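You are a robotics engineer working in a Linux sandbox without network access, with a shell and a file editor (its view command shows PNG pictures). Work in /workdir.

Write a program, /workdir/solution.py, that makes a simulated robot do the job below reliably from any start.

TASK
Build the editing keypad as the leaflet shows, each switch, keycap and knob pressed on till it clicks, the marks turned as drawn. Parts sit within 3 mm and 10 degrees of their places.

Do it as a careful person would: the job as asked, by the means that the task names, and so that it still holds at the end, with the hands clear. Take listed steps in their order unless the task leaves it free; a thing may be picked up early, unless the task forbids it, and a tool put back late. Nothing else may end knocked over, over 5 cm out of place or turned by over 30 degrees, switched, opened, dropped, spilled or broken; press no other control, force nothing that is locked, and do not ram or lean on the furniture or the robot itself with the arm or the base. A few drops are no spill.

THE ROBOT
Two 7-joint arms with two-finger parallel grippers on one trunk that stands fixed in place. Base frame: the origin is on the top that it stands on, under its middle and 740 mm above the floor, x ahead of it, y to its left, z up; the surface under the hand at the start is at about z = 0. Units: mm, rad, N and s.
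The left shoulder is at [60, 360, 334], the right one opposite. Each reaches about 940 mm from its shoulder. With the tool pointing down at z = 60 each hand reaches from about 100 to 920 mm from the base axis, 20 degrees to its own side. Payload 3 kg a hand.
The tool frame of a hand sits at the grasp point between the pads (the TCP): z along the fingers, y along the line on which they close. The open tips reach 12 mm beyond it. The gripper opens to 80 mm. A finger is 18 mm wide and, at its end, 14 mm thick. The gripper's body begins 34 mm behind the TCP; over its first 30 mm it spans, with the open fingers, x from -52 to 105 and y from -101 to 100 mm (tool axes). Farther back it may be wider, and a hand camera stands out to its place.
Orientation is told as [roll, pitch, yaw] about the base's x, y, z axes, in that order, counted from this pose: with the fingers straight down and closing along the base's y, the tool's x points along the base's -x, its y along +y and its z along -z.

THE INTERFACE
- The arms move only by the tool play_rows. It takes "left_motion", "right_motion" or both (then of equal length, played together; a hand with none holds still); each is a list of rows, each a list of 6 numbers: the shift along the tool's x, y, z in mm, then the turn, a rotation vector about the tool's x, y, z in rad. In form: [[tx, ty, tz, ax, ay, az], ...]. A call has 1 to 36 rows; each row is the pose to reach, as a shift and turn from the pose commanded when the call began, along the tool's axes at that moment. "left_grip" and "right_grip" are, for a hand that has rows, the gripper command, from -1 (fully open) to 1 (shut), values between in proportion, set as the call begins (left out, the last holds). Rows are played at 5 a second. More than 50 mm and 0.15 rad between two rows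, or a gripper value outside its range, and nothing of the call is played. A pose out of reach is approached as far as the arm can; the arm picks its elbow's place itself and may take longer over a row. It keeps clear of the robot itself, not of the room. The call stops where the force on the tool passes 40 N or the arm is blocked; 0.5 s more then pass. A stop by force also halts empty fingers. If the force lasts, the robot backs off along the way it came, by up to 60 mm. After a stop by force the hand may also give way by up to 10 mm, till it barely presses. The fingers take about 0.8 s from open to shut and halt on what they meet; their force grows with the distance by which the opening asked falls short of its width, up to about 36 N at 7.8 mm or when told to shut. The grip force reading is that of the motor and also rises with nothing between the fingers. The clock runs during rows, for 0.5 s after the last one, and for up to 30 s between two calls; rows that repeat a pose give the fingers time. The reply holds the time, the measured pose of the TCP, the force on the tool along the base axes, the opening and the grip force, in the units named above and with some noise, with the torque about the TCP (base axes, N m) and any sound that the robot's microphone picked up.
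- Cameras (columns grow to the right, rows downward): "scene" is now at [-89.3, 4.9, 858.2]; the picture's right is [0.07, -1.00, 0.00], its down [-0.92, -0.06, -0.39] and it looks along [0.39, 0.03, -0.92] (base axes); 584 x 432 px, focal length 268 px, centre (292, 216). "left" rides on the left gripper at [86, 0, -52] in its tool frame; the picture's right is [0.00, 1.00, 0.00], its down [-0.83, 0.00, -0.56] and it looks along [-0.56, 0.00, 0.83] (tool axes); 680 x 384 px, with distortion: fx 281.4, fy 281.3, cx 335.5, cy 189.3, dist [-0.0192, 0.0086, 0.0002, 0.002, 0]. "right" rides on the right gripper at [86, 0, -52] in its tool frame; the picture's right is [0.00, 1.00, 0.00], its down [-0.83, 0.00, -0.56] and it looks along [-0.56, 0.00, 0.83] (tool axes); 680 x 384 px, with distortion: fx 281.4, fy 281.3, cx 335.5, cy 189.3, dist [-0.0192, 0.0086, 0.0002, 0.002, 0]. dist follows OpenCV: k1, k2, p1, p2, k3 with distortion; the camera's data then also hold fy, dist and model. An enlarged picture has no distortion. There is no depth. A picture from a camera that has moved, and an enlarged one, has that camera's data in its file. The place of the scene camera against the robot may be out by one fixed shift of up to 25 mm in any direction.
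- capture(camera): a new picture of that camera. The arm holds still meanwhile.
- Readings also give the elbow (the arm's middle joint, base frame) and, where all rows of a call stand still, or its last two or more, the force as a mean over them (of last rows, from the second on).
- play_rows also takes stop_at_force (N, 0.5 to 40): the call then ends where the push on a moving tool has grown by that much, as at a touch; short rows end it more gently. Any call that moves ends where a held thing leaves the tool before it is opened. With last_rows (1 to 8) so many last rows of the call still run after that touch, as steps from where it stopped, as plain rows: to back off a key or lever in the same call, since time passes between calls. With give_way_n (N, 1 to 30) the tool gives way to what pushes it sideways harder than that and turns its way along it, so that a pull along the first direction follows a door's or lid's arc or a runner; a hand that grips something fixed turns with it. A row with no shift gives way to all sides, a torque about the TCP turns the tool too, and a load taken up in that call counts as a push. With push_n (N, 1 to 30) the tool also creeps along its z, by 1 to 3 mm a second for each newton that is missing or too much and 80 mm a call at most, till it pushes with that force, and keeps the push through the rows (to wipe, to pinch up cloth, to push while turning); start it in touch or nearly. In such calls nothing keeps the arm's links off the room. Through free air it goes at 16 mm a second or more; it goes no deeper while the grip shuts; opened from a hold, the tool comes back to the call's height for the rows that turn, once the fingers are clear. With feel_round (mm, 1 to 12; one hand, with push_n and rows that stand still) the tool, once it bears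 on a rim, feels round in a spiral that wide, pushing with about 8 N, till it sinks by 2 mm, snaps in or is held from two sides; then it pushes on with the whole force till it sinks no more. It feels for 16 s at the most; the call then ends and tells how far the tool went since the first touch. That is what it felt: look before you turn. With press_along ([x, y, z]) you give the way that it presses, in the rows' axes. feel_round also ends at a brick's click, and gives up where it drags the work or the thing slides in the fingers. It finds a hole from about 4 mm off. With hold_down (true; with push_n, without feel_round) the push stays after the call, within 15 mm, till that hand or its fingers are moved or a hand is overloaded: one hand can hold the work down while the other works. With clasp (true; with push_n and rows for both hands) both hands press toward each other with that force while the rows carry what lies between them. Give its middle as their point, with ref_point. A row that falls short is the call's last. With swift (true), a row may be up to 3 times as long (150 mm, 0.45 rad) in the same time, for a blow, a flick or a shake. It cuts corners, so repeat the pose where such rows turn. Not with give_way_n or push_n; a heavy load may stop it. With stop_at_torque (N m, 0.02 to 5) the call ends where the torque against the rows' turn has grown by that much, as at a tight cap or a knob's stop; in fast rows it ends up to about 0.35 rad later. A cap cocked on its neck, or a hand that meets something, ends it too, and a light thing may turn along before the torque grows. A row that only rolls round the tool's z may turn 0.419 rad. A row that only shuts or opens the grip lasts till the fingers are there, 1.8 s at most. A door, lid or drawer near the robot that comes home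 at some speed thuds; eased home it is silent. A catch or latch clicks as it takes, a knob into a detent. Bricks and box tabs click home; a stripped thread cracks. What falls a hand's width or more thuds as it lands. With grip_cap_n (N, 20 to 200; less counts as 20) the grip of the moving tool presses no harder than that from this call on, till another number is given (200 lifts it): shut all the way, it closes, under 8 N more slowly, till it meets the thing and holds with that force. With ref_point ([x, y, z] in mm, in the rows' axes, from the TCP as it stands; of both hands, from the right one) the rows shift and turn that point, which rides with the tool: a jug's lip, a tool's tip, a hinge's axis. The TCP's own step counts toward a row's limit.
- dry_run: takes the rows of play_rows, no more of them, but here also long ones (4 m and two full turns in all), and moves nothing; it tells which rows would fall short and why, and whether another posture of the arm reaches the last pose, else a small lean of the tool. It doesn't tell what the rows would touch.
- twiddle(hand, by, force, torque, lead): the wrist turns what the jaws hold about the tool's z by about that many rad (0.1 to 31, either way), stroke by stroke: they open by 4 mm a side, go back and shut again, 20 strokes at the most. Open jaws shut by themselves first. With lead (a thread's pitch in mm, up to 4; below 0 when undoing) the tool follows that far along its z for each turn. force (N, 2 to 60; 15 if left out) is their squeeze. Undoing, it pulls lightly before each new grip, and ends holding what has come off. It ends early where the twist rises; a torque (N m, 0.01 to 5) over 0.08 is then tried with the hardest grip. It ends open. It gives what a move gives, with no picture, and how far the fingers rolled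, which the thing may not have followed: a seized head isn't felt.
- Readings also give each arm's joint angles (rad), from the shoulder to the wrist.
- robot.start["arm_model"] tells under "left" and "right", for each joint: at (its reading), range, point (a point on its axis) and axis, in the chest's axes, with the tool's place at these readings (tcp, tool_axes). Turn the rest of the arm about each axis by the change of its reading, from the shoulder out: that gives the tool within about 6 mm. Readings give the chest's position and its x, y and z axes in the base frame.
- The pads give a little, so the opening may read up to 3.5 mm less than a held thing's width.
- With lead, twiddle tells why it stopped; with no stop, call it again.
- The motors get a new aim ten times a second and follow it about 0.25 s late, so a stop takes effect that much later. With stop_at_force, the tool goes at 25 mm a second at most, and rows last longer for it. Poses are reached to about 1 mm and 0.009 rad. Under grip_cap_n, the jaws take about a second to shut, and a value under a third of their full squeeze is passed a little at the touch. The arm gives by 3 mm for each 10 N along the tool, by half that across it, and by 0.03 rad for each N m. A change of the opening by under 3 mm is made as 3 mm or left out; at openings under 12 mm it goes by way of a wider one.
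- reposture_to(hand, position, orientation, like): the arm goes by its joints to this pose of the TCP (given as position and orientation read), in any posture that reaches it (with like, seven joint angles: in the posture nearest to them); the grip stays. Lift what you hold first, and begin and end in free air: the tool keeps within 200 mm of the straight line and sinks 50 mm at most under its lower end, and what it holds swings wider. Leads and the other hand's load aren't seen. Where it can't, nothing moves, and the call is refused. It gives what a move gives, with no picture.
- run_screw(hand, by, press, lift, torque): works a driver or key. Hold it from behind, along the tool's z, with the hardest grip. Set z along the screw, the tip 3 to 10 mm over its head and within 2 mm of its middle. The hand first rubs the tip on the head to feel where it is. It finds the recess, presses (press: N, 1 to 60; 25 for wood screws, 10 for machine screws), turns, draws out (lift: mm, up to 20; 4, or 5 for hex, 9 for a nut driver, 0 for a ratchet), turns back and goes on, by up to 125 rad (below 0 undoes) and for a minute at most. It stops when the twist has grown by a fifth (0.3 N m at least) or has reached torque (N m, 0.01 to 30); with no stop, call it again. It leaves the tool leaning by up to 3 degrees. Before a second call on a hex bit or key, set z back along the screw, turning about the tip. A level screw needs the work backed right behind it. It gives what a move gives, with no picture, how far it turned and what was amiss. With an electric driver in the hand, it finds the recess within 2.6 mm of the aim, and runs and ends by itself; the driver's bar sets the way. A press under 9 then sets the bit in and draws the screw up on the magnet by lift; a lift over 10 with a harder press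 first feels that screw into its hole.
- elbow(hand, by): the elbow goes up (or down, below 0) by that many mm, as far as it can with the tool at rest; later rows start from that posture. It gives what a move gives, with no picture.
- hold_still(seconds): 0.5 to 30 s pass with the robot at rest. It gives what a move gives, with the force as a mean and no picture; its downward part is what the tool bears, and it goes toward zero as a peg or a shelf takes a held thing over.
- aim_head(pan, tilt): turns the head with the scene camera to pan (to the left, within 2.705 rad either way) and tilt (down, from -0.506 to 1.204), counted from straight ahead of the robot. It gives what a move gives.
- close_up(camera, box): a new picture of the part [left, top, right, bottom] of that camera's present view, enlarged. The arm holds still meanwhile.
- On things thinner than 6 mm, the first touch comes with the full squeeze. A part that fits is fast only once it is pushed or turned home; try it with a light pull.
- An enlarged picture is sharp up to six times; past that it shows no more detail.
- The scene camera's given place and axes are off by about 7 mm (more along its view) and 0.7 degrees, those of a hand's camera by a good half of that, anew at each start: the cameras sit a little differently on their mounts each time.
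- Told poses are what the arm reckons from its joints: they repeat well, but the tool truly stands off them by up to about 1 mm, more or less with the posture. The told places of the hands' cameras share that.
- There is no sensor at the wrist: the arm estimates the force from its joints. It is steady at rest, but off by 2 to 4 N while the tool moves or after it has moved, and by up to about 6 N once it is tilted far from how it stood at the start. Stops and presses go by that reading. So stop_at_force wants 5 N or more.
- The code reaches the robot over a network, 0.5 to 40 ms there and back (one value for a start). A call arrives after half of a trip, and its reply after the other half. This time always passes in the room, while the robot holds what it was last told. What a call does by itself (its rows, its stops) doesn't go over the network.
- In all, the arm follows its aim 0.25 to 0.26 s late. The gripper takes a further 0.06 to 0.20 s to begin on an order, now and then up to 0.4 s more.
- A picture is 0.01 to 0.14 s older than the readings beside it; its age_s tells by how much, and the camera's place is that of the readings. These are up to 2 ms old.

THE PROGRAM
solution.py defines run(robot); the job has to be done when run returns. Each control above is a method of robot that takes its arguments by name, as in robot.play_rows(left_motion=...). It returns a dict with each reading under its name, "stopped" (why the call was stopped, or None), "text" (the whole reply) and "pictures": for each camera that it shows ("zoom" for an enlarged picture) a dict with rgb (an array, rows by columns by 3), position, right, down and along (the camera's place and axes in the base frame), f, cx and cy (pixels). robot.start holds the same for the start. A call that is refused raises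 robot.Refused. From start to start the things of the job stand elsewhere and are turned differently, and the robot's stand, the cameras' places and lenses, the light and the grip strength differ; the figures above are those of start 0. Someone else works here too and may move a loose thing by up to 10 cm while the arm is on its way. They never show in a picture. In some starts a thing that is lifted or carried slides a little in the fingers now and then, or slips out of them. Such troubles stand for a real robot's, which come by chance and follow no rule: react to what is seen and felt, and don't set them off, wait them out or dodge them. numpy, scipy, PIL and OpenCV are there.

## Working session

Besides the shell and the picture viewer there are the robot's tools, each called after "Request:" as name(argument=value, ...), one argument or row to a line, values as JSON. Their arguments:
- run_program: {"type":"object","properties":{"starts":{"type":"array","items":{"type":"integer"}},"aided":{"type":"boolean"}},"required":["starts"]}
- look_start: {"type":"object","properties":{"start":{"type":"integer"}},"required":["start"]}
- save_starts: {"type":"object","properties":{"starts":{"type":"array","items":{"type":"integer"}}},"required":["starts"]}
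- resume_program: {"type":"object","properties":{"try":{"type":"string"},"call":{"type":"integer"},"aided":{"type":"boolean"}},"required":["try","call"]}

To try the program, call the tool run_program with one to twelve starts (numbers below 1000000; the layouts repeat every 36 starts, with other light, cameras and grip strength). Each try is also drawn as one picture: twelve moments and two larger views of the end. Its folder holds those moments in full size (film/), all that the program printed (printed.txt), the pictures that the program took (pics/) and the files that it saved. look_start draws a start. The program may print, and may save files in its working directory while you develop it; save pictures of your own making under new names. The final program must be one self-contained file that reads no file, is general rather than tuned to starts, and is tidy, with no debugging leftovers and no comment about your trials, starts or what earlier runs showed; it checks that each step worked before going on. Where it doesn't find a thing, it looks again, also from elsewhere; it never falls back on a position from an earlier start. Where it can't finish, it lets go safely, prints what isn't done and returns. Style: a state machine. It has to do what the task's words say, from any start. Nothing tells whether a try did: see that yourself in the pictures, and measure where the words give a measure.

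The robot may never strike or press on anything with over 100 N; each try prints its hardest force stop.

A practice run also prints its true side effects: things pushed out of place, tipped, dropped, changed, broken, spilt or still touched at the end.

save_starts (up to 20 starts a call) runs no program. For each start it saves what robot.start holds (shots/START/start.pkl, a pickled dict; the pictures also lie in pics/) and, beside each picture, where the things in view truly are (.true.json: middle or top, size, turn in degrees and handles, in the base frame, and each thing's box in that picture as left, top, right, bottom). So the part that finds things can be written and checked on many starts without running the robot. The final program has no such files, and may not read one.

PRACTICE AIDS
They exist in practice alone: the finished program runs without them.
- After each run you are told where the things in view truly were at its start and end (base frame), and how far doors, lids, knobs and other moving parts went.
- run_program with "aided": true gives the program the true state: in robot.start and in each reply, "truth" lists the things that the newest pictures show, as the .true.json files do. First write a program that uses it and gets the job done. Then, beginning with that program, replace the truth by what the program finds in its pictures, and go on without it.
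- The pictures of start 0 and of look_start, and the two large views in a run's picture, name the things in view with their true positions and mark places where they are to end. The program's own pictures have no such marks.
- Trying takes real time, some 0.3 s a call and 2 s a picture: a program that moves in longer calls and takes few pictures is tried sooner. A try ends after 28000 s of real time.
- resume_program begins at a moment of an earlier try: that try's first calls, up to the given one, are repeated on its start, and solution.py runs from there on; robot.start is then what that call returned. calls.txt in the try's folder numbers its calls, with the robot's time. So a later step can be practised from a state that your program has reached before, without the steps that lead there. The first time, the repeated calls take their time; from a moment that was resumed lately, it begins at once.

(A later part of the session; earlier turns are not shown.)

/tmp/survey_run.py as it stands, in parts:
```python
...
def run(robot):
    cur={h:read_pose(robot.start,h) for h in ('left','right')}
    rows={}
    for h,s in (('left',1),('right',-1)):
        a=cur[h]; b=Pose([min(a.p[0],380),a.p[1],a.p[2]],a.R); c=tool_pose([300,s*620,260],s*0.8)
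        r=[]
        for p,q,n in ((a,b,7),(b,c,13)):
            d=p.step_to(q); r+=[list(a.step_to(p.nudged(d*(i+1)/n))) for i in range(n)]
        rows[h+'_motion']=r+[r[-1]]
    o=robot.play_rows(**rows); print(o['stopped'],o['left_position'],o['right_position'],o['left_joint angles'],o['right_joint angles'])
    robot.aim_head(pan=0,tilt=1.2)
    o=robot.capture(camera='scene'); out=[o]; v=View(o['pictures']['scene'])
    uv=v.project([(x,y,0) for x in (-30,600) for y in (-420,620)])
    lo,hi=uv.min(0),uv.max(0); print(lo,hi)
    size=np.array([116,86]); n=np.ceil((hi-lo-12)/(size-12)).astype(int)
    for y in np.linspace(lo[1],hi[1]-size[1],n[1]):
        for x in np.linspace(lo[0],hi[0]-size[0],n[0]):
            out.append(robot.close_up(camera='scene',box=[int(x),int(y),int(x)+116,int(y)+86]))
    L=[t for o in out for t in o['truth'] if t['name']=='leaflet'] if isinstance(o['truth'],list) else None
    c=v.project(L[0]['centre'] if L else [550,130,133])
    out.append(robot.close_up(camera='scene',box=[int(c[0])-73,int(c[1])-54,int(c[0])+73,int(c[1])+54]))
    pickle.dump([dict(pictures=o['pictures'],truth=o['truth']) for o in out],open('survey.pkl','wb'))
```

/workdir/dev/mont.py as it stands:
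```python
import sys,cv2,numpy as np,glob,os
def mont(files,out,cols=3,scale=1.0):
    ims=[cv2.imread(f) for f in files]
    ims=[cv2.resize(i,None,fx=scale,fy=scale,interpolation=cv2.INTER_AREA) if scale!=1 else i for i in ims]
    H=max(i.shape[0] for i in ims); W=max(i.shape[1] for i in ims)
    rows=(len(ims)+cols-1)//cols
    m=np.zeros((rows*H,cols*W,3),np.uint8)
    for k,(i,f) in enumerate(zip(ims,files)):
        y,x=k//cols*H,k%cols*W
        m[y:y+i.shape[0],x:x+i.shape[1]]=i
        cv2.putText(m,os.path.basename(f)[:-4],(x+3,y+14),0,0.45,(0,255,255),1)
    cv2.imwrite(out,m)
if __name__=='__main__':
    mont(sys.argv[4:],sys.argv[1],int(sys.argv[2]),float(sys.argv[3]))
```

Request:
run_program(
  starts=[0,1],
  aided=true,
)

```text
start 0: the program ran to its end; ended at 7 s after 16 calls; force stops 0; side effects: none; picture: runs/011_start0/film.png
truly, at the start (base frame, mm): keypad case middle [335.0, 165.0, 19.0], turned -165.0 degrees; green keycap middle [151.0, -242.0, 5.0], turned -49.0 degrees; red keycap middle [329.0, 53.0, 5.0], turned 46.0 degrees; orange keycap middle [167.0, -96.0, 5.0], turned 144.0 degrees; knurled knob middle [382.0, 362.0, 9.0], turned -111.0 degrees; knurled knob middle [232.0, -184.0, 9.0], turned 130.0 degrees; leaflet middle [601.0, 106.0, 133.0], turned -92.0 degrees
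truly, at the end (base frame, mm): keypad case middle [335.0, 165.0, 19.0], turned -165.0 degrees; green keycap middle [151.0, -242.0, 5.0], turned -49.0 degrees; key switch middle [408.0, 19.0, 8.0], turned 49.0 degrees; red keycap middle [329.0, 53.0, 5.0], turned 46.0 degrees; key switch middle [411.0, 303.0, 8.0], turned -102.0 degrees; pink keycap middle [172.0, 44.0, 5.0], turned -164.0 degrees; orange keycap middle [167.0, -96.0, 5.0], turned 144.0 degrees; knurled knob middle [382.0, 362.0, 9.0], turned -111.0 degrees; knurled knob middle [232.0, -184.0, 9.0], turned 130.0 degrees
None [299.1, 619.5, 260.4] [299.2, -620.2, 259.6] [-0.499, -0.538, -0.344, 2.772, -0.218, 0.895, 0.14] [-0.52, -0.532, -0.323, 2.775, -0.209, 0.887, 0.131]
[ 88.66795698 129.42425164] [428.87931267 297.83550999]

start 1: the program ran to its end; ended at 6 s after 10 calls; force stops 0; side effects: none; picture: runs/011_start1/film.png
truly, at the start (base frame, mm): keypad case middle [169.0, -67.0, 19.0], turned -128.0 degrees; key switch middle [394.0, 274.0, 8.0], turned -154.0 degrees; black keycap middle [497.0, -252.0, 5.0], turned 2.0 degrees; purple keycap middle [445.0, 66.0, 5.0], turned -124.0 degrees; red keycap middle [430.0, -176.0, 5.0], turned -113.0 degrees; key switch middle [447.0, 265.0, 8.0], turned -96.0 degrees; pink keycap middle [397.0, 108.0, 5.0], turned -57.0 degrees; knurled knob middle [302.0, 152.0, 9.0], turned -141.0 degrees; knurled knob middle [364.0, -245.0, 9.0], turned -60.0 degrees; leaflet middle [588.0, -4.0, 133.0], turned -89.0 degrees
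truly, at the end (base frame, mm): keypad case middle [169.0, -67.0, 19.0], turned -128.0 degrees; white keycap middle [374.0, -93.0, 5.0], turned 157.0 degrees; key switch middle [368.0, 160.0, 8.0], turned 70.0 degrees; yellow keycap middle [366.0, -22.0, 5.0], turned -177.0 degrees; key switch middle [394.0, 274.0, 8.0], turned -154.0 degrees; black keycap middle [497.0, -252.0, 5.0], turned 2.0 degrees; purple keycap middle [445.0, 66.0, 5.0], turned -124.0 degrees; red keycap middle [430.0, -176.0, 5.0], turned -113.0 degrees; key switch middle [447.0, 265.0, 8.0], turned -96.0 degrees; pink keycap middle [397.0, 108.0, 5.0], turned -57.0 degrees; knurled knob middle [302.0, 152.0, 9.0], turned -141.0 degrees; knurled knob middle [364.0, -245.0, 9.0], turned -60.0 degrees
None [299.6, 620.3, 260.0] [300.0, -620.0, 260.0] [-0.148, -0.641, -0.698, 2.752, -0.485, 0.969, 0.349] [-0.628, -0.518, -0.206, 2.775, -0.133, 0.878, 0.079]
[114.90780198 141.22280485] [410.96099434 287.9054837 ]
```

```bash
cd /workdir && python dev/mont.py /tmp/m.png 3 1 runs/011_start1/pics/003_scene.png runs/011_start1/pics/*zoom.png; python - <<'E'
import pickle
D=pickle.load(open('runs/011_start1/survey.pkl','rb'))
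for o in D: print([(t['name'],t['centre'][:2]) for t in o['truth']])
E
```

```text
[('keypad case', [169.0, -67.0]), ('key switch', [394.0, 274.0]), ('black keycap', [497.0, -252.0]), ('purple keycap', [445.0, 66.0]), ('red keycap', [430.0, -176.0]), ('key switch', [447.0, 265.0]), ('pink keycap', [397.0, 108.0]), ('knurled knob', [302.0, 152.0]), ('knurled knob', [364.0, -245.0])]
[('keypad case', [169.0, -67.0]), ('key switch', [394.0, 274.0]), ('black keycap', [497.0, -252.0]), ('purple keycap', [445.0, 66.0]), ('red keycap', [430.0, -176.0]), ('key switch', [447.0, 265.0]), ('pink keycap', [397.0, 108.0]), ('knurled knob', [302.0, 152.0]), ('knurled knob', [364.0, -245.0])]
[('keypad case', [169.0, -67.0]), ('white keycap', [374.0, -93.0]), ('key switch', [368.0, 160.0]), ('green keycap', [312.0, -117.0]), ('key switch', [308.0, -55.0]), ('yellow keycap', [366.0, -22.0]), ('key switch', [394.0, 274.0]), ('black keycap', [497.0, -252.0]), ('key switch', [247.0, 193.0]), ('purple keycap', [445.0, 66.0]), ('red keycap', [430.0, -176.0]), ('key switch', [284.0, 238.0]), ('key switch', [447.0, 265.0]), ('pink keycap', [397.0, 108.0]), ('key switch', [310.0, 58.0]), ('knurled knob', [302.0, 152.0])]
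[('keypad case', [169.0, -67.0]), ('white keycap', [374.0, -93.0]), ('green keycap', [312.0, -117.0]), ('key switch', [308.0, -55.0]), ('yellow keycap', [366.0, -22.0]), ('key switch', [394.0, 274.0]), ('black keycap', [497.0, -252.0]), ('purple keycap', [445.0, 66.0]), ('red keycap', [430.0, -176.0]), ('blue keycap', [251.0, -265.0]), ('key switch', [447.0, 265.0]), ('pink keycap', [397.0, 108.0]), ('orange keycap', [206.0, -332.0]), ('knurled knob', [302.0, 152.0]), ('knurled knob', [364.0, -245.0])]
[('keypad case', [169.0, -67.0]), ('key switch', [139.0, 237.0]), ('key switch', [394.0, 274.0]), ('black keycap', [497.0, -252.0]), ('purple keycap', [445.0, 66.0]), ('red keycap', [430.0, -176.0]), ('key switch', [447.0, 265.0]), ('pink keycap', [397.0, 108.0]), ('knurled knob', [302.0, 152.0]), ('knurled knob', [364.0, -245.0])]
[('keypad case', [169.0, -67.0]), ('key switch', [139.0, 237.0]), ('key switch', [394.0, 274.0]), ('black keycap', [497.0, -252.0]), ('key switch', [247.0, 193.0]), ('purple keycap', [445.0, 66.0]), ('key switch', [147.0, 90.0]), ('red keycap', [430.0, -176.0]), ('key switch', [284.0, 238.0]), ('key switch', [447.0, 265.0]), ('pink keycap', [397.0, 108.0]), ('knurled knob', [302.0, 152.0]), ('knurled knob', [364.0, -245.0])]
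[('keypad case', [169.0, -67.0]), ('key switch', [394.0, 274.0]), ('black keycap', [497.0, -252.0]), ('purple keycap', [445.0, 66.0]), ('red keycap', [430.0, -176.0]), ('blue keycap', [251.0, -265.0]), ('key switch', [447.0, 265.0]), ('pink keycap', [397.0, 108.0]), ('orange keycap', [206.0, -332.0]), ('knurled knob', [302.0, 152.0]), ('knurled knob', [364.0, -245.0])]
[('keypad case', [169.0, -67.0]), ('white keycap', [374.0, -93.0]), ('key switch', [368.0, 160.0]), ('yellow keycap', [366.0, -22.0]), ('key switch', [394.0, 274.0]), ('black keycap', [497.0, -252.0]), ('purple keycap', [445.0, 66.0]), ('red keycap', [430.0, -176.0]), ('key switch', [447.0, 265.0]), ('pink keycap', [397.0, 108.0]), ('knurled knob', [302.0, 152.0]), ('knurled knob', [364.0, -245.0])][ WARN:0@0.009] global loadsave.cpp:275 findDecoder imread_('runs/011_start1/pics/003_scene.png'): can't open/read file: check file path/integrity
Traceback (most recent call last):
  File "/workdir/dev/mont.py", line 14, in <module>
    mont(sys.argv[4:],sys.argv[1],int(sys.argv[2]),float(sys.argv[3]))
    ~~~~^^^^^^^^^^^^^^^^^^^^^^^^^^^^^^^^^^^^^^^^^^^^^^^^^^^^^^^^^^^^^^
  File "/workdir/dev/mont.py", line 5, in mont
    H=max(i.shape[0] for i in ims); W=max(i.shape[1] for i in ims)
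  File "/workdir/dev/mont.py", line 5, in <genexpr>
    H=max(i.shape[0] for i in ims); W=max(i.shape[1] for i in ims)
          ^^^^^^^
AttributeError: 'NoneType' object has no attribute 'shape'
```

View /tmp/m.png

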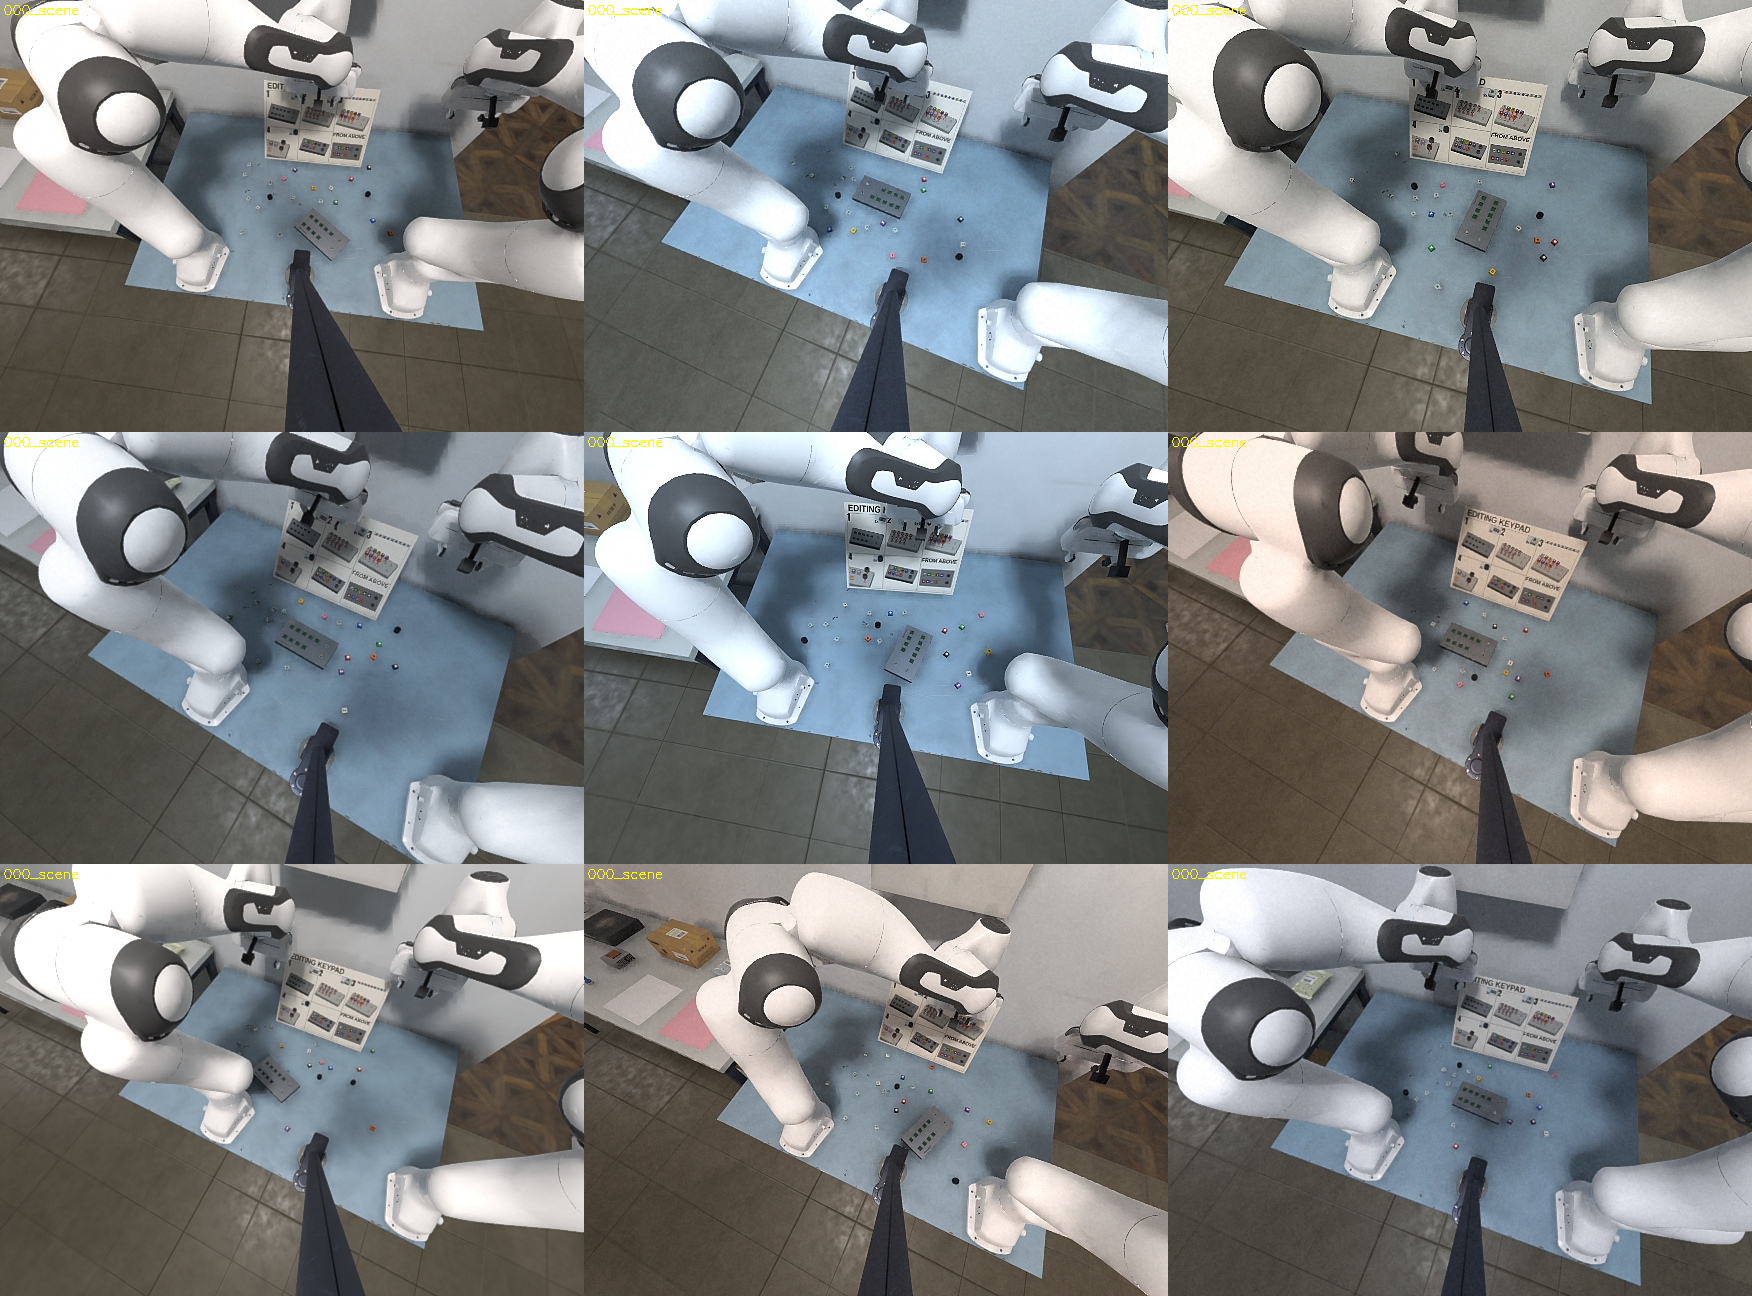

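```bash
cd /workdir && python dev/mont.py /tmp/m2.png 3 1 $(ls runs/011_start1/pics/*.png | grep -v 000_ | head -9)
```

```text
(no output)
```

View /tmp/m2.png

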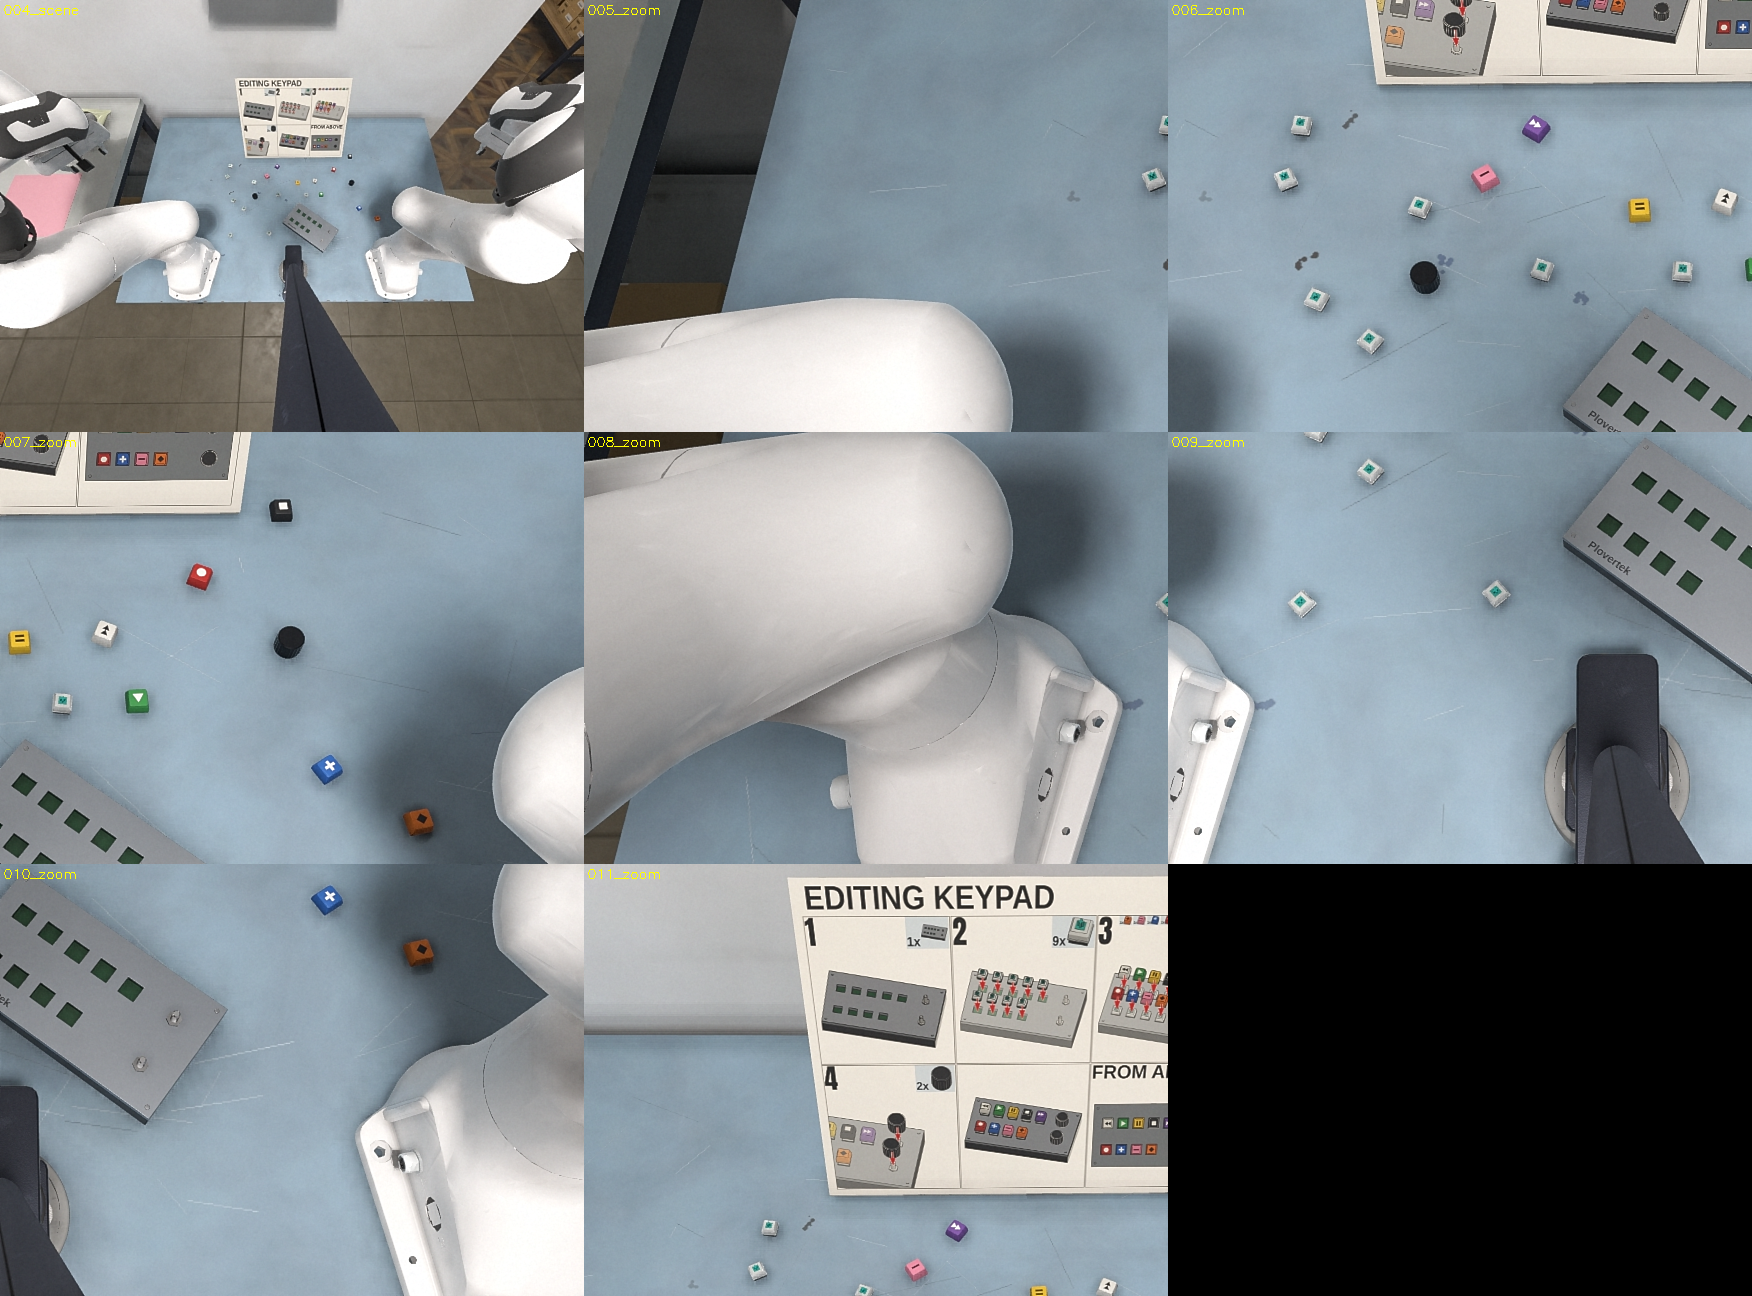

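```bash
cd /workdir && sed -i 's/size=np.array(\[116,86\])/size=np.array([104,77])/; s/int(x)+116,int(y)+86/int(x)+104,int(y)+77/; s/for y in (-420,620)/for y in (-460,600)/; s/L=\[t for o in out for t in o\[.truth.\]/L=[t for o in [robot.start]+out for t in o["truth"]/; s/; print(lo,hi)//; s/; print(o\[.stopped.\].*$/; print(o["stopped"])/' /tmp/survey_run.py && cat src/*.py /tmp/survey_run.py > solution.py && cp /tmp/survey_run.py dev/ && tail -14 solution.py
```

```text
        rows[h+'_motion']=r+[r[-1]]
    o=robot.play_rows(**rows); print(o["stopped"])
    robot.aim_head(pan=0,tilt=1.2)
    o=robot.capture(camera='scene'); out=[o]; v=View(o['pictures']['scene'])
    uv=v.project([(x,y,0) for x in (-30,600) for y in (-460,600)])
    lo,hi=uv.min(0),uv.max(0)
    size=np.array([104,77]); n=np.ceil((hi-lo-12)/(size-12)).astype(int)
    for y in np.linspace(lo[1],hi[1]-size[1],n[1]):
        for x in np.linspace(lo[0],hi[0]-size[0],n[0]):
            out.append(robot.close_up(camera='scene',box=[int(x),int(y),int(x)+104,int(y)+77]))
    L=[t for o in [robot.start]+out for t in o["truth"] if t['name']=='leaflet'] if isinstance(o['truth'],list) else None
    c=v.project(L[0]['centre'] if L else [550,130,133])
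    out.append(robot.close_up(camera='scene',box=[int(c[0])-73,int(c[1])-54,int(c[0])+73,int(c[1])+54]))
    pickle.dump([dict(pictures=o['pictures'],truth=o['truth']) for o in out],open('survey.pkl','wb'))
```

Request:
run_program(
  starts=[2,3,4,5,6,7,8,9,10],
  aided=true,
)

```text
start 2: the program ran to its end; ended at 6 s after 16 calls; force stops 0; side effects: none; picture: runs/012_start2/film.png
truly, at the start (base frame, mm): keypad case middle [329.0, 152.0, 19.0], turned 86.0 degrees; green keycap middle [416.0, 15.0, 5.0], turned 45.0 degrees; key switch middle [408.0, 308.0, 8.0], turned -119.0 degrees; red keycap middle [461.0, 26.0, 5.0], turned -65.0 degrees; pink keycap middle [135.0, 41.0, 5.0], turned -161.0 degrees; orange keycap middle [159.0, -63.0, 5.0], turned -70.0 degrees; knurled knob middle [280.0, 306.0, 9.0], turned -56.0 degrees; knurled knob middle [209.0, -170.0, 9.0], turned 169.0 degrees; leaflet middle [606.0, 179.0, 133.0], turned -90.0 degrees
truly, at the end (base frame, mm): keypad case middle [329.0, 152.0, 19.0], turned 86.0 degrees; green keycap middle [416.0, 15.0, 5.0], turned 45.0 degrees; key switch middle [408.0, 308.0, 8.0], turned -119.0 degrees; red keycap middle [461.0, 26.0, 5.0], turned -65.0 degrees; blue keycap middle [147.0, 280.0, 5.0], turned 129.0 degrees; knurled knob middle [280.0, 306.0, 9.0], turned -56.0 degrees; knurled knob middle [209.0, -170.0, 9.0], turned 169.0 degrees
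None

start 3: the program ran to its end; ended at 6 s after 16 calls; force stops 0; side effects: none; picture: runs/012_start3/film.png
truly, at the start (base frame, mm): keypad case middle [292.0, 54.0, 19.0], turned 170.0 degrees; white keycap middle [295.0, -69.0, 5.0], turned 60.0 degrees; green keycap middle [163.0, 186.0, 5.0], turned 143.0 degrees; yellow keycap middle [136.0, -15.0, 5.0], turned -27.0 degrees; black keycap middle [218.0, -160.0, 5.0], turned 53.0 degrees; purple keycap middle [487.0, -157.0, 5.0], turned -159.0 degrees; red keycap middle [278.0, -188.0, 5.0], turned -120.0 degrees; blue keycap middle [276.0, 220.0, 5.0], turned -88.0 degrees; key switch middle [482.0, 411.0, 8.0], turned 59.0 degrees; orange keycap middle [270.0, -134.0, 5.0], turned 8.0 degrees; knurled knob middle [363.0, 307.0, 9.0], turned -112.0 degrees; knurled knob middle [358.0, -129.0, 9.0], turned 57.0 degrees; leaflet middle [583.0, 157.0, 133.0], turned -87.0 degrees
truly, at the end (base frame, mm): keypad case middle [292.0, 54.0, 19.0], turned 170.0 degrees; white keycap middle [295.0, -69.0, 5.0], turned 60.0 degrees; green keycap middle [163.0, 186.0, 5.0], turned 143.0 degrees; yellow keycap middle [136.0, -15.0, 5.0], turned -27.0 degrees; black keycap middle [218.0, -160.0, 5.0], turned 53.0 degrees; purple keycap middle [487.0, -157.0, 5.0], turned -159.0 degrees; red keycap middle [278.0, -188.0, 5.0], turned -120.0 degrees; blue keycap middle [276.0, 220.0, 5.0], turned -88.0 degrees; pink keycap middle [393.0, 214.0, 5.0], turned 117.0 degrees; key switch middle [482.0, 411.0, 8.0], turned 59.0 degrees; orange keycap middle [270.0, -134.0, 5.0], turned 8.0 degrees; knurled knob middle [363.0, 307.0, 9.0], turned -112.0 degrees; knurled knob middle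 [358.0, -129.0, 9.0], turned 57.0 degrees
None

start 4: the program ran to its end; ended at 6 s after 16 calls; force stops 0; side effects: none; picture: runs/012_start4/film.png
truly, at the start (base frame, mm): keypad case middle [299.0, 189.0, 19.0], turned -93.0 degrees; white keycap middle [156.0, -20.0, 5.0], turned 121.0 degrees; green keycap middle [421.0, -28.0, 5.0], turned 33.0 degrees; yellow keycap middle [442.0, 288.0, 5.0], turned 3.0 degrees; black keycap middle [371.0, -105.0, 5.0], turned 136.0 degrees; purple keycap middle [267.0, 42.0, 5.0], turned -53.0 degrees; red keycap middle [323.0, 45.0, 5.0], turned -54.0 degrees; key switch middle [427.0, 128.0, 8.0], turned 46.0 degrees; blue keycap middle [456.0, 60.0, 5.0], turned 14.0 degrees; pink keycap middle [426.0, 185.0, 5.0], turned 169.0 degrees; orange keycap middle [368.0, -28.0, 5.0], turned -8.0 degrees; knurled knob middle [502.0, -61.0, 9.0], turned 119.0 degrees; leaflet middle [591.0, 232.0, 133.0], turned -88.0 degrees
truly, at the end (base frame, mm): keypad case middle [299.0, 189.0, 19.0], turned -93.0 degrees; white keycap middle [156.0, -20.0, 5.0], turned 121.0 degrees; green keycap middle [421.0, -28.0, 5.0], turned 33.0 degrees; yellow keycap middle [442.0, 288.0, 5.0], turned 3.0 degrees; black keycap middle [371.0, -105.0, 5.0], turned 136.0 degrees; purple keycap middle [267.0, 42.0, 5.0], turned -53.0 degrees; red keycap middle [323.0, 45.0, 5.0], turned -54.0 degrees; key switch middle [427.0, 128.0, 8.0], turned 46.0 degrees; blue keycap middle [456.0, 60.0, 5.0], turned 14.0 degrees; pink keycap middle [426.0, 185.0, 5.0], turned 169.0 degrees; knurled knob middle [502.0, -61.0, 9.0], turned 119.0 degrees
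None

start 5: the program ran to its end; ended at 7 s after 16 calls; force stops 0; side effects: none; picture: runs/012_start5/film.png
truly, at the start (base frame, mm): keypad case middle [219.0, -44.0, 19.0], turned 162.0 degrees; white keycap middle [178.0, -257.0, 5.0], turned 110.0 degrees; green keycap middle [355.0, -229.0, 5.0], turned 50.0 degrees; purple keycap middle [130.0, -224.0, 5.0], turned -47.0 degrees; red keycap middle [330.0, -166.0, 5.0], turned 64.0 degrees; pink keycap middle [418.0, -301.0, 5.0], turned 24.0 degrees; knurled knob middle [210.0, 340.0, 9.0], turned -19.0 degrees; knurled knob middle [314.0, 83.0, 9.0], turned 43.0 degrees; leaflet middle [572.0, 29.0, 133.0], turned -86.0 degrees
truly, at the end (base frame, mm): keypad case middle [219.0, -44.0, 19.0], turned 162.0 degrees; purple keycap middle [130.0, -224.0, 5.0], turned -47.0 degrees; pink keycap middle [418.0, -301.0, 5.0], turned 24.0 degrees; knurled knob middle [210.0, 340.0, 9.0], turned -19.0 degrees; knurled knob middle [314.0, 83.0, 9.0], turned 43.0 degrees
None

start 6: the program ran to its end; ended at 7 s after 16 calls; force stops 0; side effects: none; picture: runs/012_start6/film.png
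truly, at the start (base frame, mm): keypad case middle [280.0, 190.0, 19.0], turned -90.0 degrees; green keycap middle [167.0, -24.0, 5.0], turned 167.0 degrees; key switch middle [423.0, 188.0, 8.0], turned -87.0 degrees; blue keycap middle [445.0, 276.0, 5.0], turned 73.0 degrees; knurled knob middle [174.0, 118.0, 9.0], turned 129.0 degrees; leaflet middle [594.0, 165.0, 133.0], turned -88.0 degrees
truly, at the end (base frame, mm): keypad case middle [280.0, 190.0, 19.0], turned -90.0 degrees; key switch middle [423.0, 188.0, 8.0], turned -87.0 degrees; blue keycap middle [445.0, 276.0, 5.0], turned 73.0 degrees; pink keycap middle [130.0, 154.0, 5.0], turned 152.0 degrees; knurled knob middle [174.0, 118.0, 9.0], turned 129.0 degrees
None

start 7: the program ran to its end; ended at 7 s after 16 calls; force stops 0; side effects: none; picture: runs/012_start7/film.png
truly, at the start (base frame, mm): keypad case middle [228.0, 258.0, 19.0], turned -112.0 degrees; white keycap middle [415.0, 184.0, 5.0], turned -178.0 degrees; green keycap middle [538.0, -72.0, 5.0], turned 160.0 degrees; yellow keycap middle [389.0, 307.0, 5.0], turned 118.0 degrees; key switch middle [462.0, 165.0, 8.0], turned 138.0 degrees; key switch middle [461.0, 398.0, 8.0], turned 79.0 degrees; key switch middle [419.0, 495.0, 8.0], turned -133.0 degrees; pink keycap middle [386.0, 113.0, 5.0], turned -133.0 degrees; key switch middle [420.0, 456.0, 8.0], turned -164.0 degrees; knurled knob middle [351.0, -42.0, 9.0], turned 29.0 degrees; leaflet middle [604.0, 185.0, 133.0], turned -89.0 degrees
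truly, at the end (base frame, mm): keypad case middle [228.0, 258.0, 19.0], turned -112.0 degrees; white keycap middle [415.0, 184.0, 5.0], turned -178.0 degrees; green keycap middle [538.0, -72.0, 5.0], turned 160.0 degrees; yellow keycap middle [389.0, 307.0, 5.0], turned 118.0 degrees; key switch middle [462.0, 165.0, 8.0], turned 138.0 degrees; red keycap middle [423.0, -46.0, 5.0], turned 37.0 degrees; key switch middle [461.0, 398.0, 8.0], turned 79.0 degrees; key switch middle [419.0, 495.0, 8.0], turned -133.0 degrees; pink keycap middle [386.0, 113.0, 5.0], turned -133.0 degrees; key switch middle [420.0, 456.0, 8.0], turned -164.0 degrees; knurled knob middle [316.0, 95.0, 9.0], turned 80.0 degrees
None

start 8: the program ran to its end; ended at 7 s after 12 calls; force stops 0; side effects: none; picture: runs/012_start8/film.png
truly, at the start (base frame, mm): keypad case middle [187.0, -74.0, 19.0], turned -23.0 degrees; key switch middle [415.0, 290.0, 8.0], turned 4.0 degrees; key switch middle [448.0, 197.0, 8.0], turned -68.0 degrees; orange keycap middle [470.0, -5.0, 5.0], turned 172.0 degrees; knurled knob middle [318.0, 102.0, 9.0], turned 60.0 degrees; knurled knob middle [59.0, -219.0, 9.0], turned -28.0 degrees; leaflet middle [599.0, 61.0, 133.0], turned -92.0 degrees
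truly, at the end (base frame, mm): keypad case middle [187.0, -74.0, 19.0], turned -23.0 degrees; key switch middle [415.0, 290.0, 8.0], turned 4.0 degrees; key switch middle [448.0, 197.0, 8.0], turned -68.0 degrees; orange keycap middle [470.0, -5.0, 5.0], turned 172.0 degrees; knurled knob middle [59.0, -219.0, 9.0], turned -28.0 degrees
None

start 9: the program ran to its end; ended at 6 s after 16 calls; force stops 0; side effects: none; picture: runs/012_start9/film.png
truly, at the start (base frame, mm): keypad case middle [291.0, 54.0, 19.0], turned -96.0 degrees; white keycap middle [250.0, -207.0, 5.0], turned 109.0 degrees; green keycap middle [461.0, 59.0, 5.0], turned 10.0 degrees; key switch middle [494.0, 282.0, 8.0], turned -1.0 degrees; key switch middle [408.0, 134.0, 8.0], turned -154.0 degrees; pink keycap middle [503.0, -205.0, 5.0], turned -116.0 degrees; knurled knob middle [242.0, 341.0, 9.0], turned -49.0 degrees; knurled knob middle [425.0, 179.0, 9.0], turned 120.0 degrees; leaflet middle [608.0, 36.0, 133.0], turned -90.0 degrees
truly, at the end (base frame, mm): keypad case middle [291.0, 54.0, 19.0], turned -96.0 degrees; green keycap middle [461.0, 59.0, 5.0], turned 10.0 degrees; key switch middle [494.0, 282.0, 8.0], turned -1.0 degrees; key switch middle [408.0, 134.0, 8.0], turned -154.0 degrees; pink keycap middle [503.0, -205.0, 5.0], turned -116.0 degrees; knurled knob middle [242.0, 341.0, 9.0], turned -49.0 degrees; knurled knob middle [425.0, 179.0, 9.0], turned 120.0 degrees
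None

start 10: the program ran to its end; ended at 7 s after 16 calls; force stops 0; side effects: none; picture: runs/012_start10/film.png
truly, at the start (base frame, mm): keypad case middle [280.0, 90.0, 19.0], turned -90.0 degrees; key switch middle [422.0, 279.0, 8.0], turned 74.0 degrees; key switch middle [428.0, 40.0, 8.0], turned 36.0 degrees; key switch middle [370.0, 421.0, 8.0], turned 98.0 degrees; black keycap middle [387.0, 3.0, 5.0], turned 171.0 degrees; key switch middle [418.0, 180.0, 8.0], turned -135.0 degrees; blue keycap middle [394.0, -59.0, 5.0], turned 20.0 degrees; key switch middle [479.0, 271.0, 8.0], turned -101.0 degrees; pink keycap middle [412.0, 141.0, 5.0], turned -28.0 degrees; orange keycap middle [372.0, 89.0, 5.0], turned 95.0 degrees; knurled knob middle [250.0, -79.0, 9.0], turned -174.0 degrees; knurled knob middle [455.0, -128.0, 9.0], turned -19.0 degrees; leaflet middle [590.0, 1.0, 133.0], turned -91.0 degrees
truly, at the end (base frame, mm): keypad case middle [280.0, 90.0, 19.0], turned -90.0 degrees; key switch middle [422.0, 279.0, 8.0], turned 74.0 degrees; key switch middle [428.0, 40.0, 8.0], turned 36.0 degrees; key switch middle [370.0, 421.0, 8.0], turned 98.0 degrees; black keycap middle [387.0, 3.0, 5.0], turned 171.0 degrees; key switch middle [418.0, 180.0, 8.0], turned -135.0 degrees; blue keycap middle [394.0, -59.0, 5.0], turned 20.0 degrees; key switch middle [479.0, 271.0, 8.0], turned -101.0 degrees; pink keycap middle [412.0, 141.0, 5.0], turned -28.0 degrees; orange keycap middle [372.0, 89.0, 5.0], turned 95.0 degrees; knurled knob middle [250.0, -79.0, 9.0], turned -174.0 degrees; knurled knob middle [455.0, -128.0, 9.0], turned -19.0 degrees
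None
```

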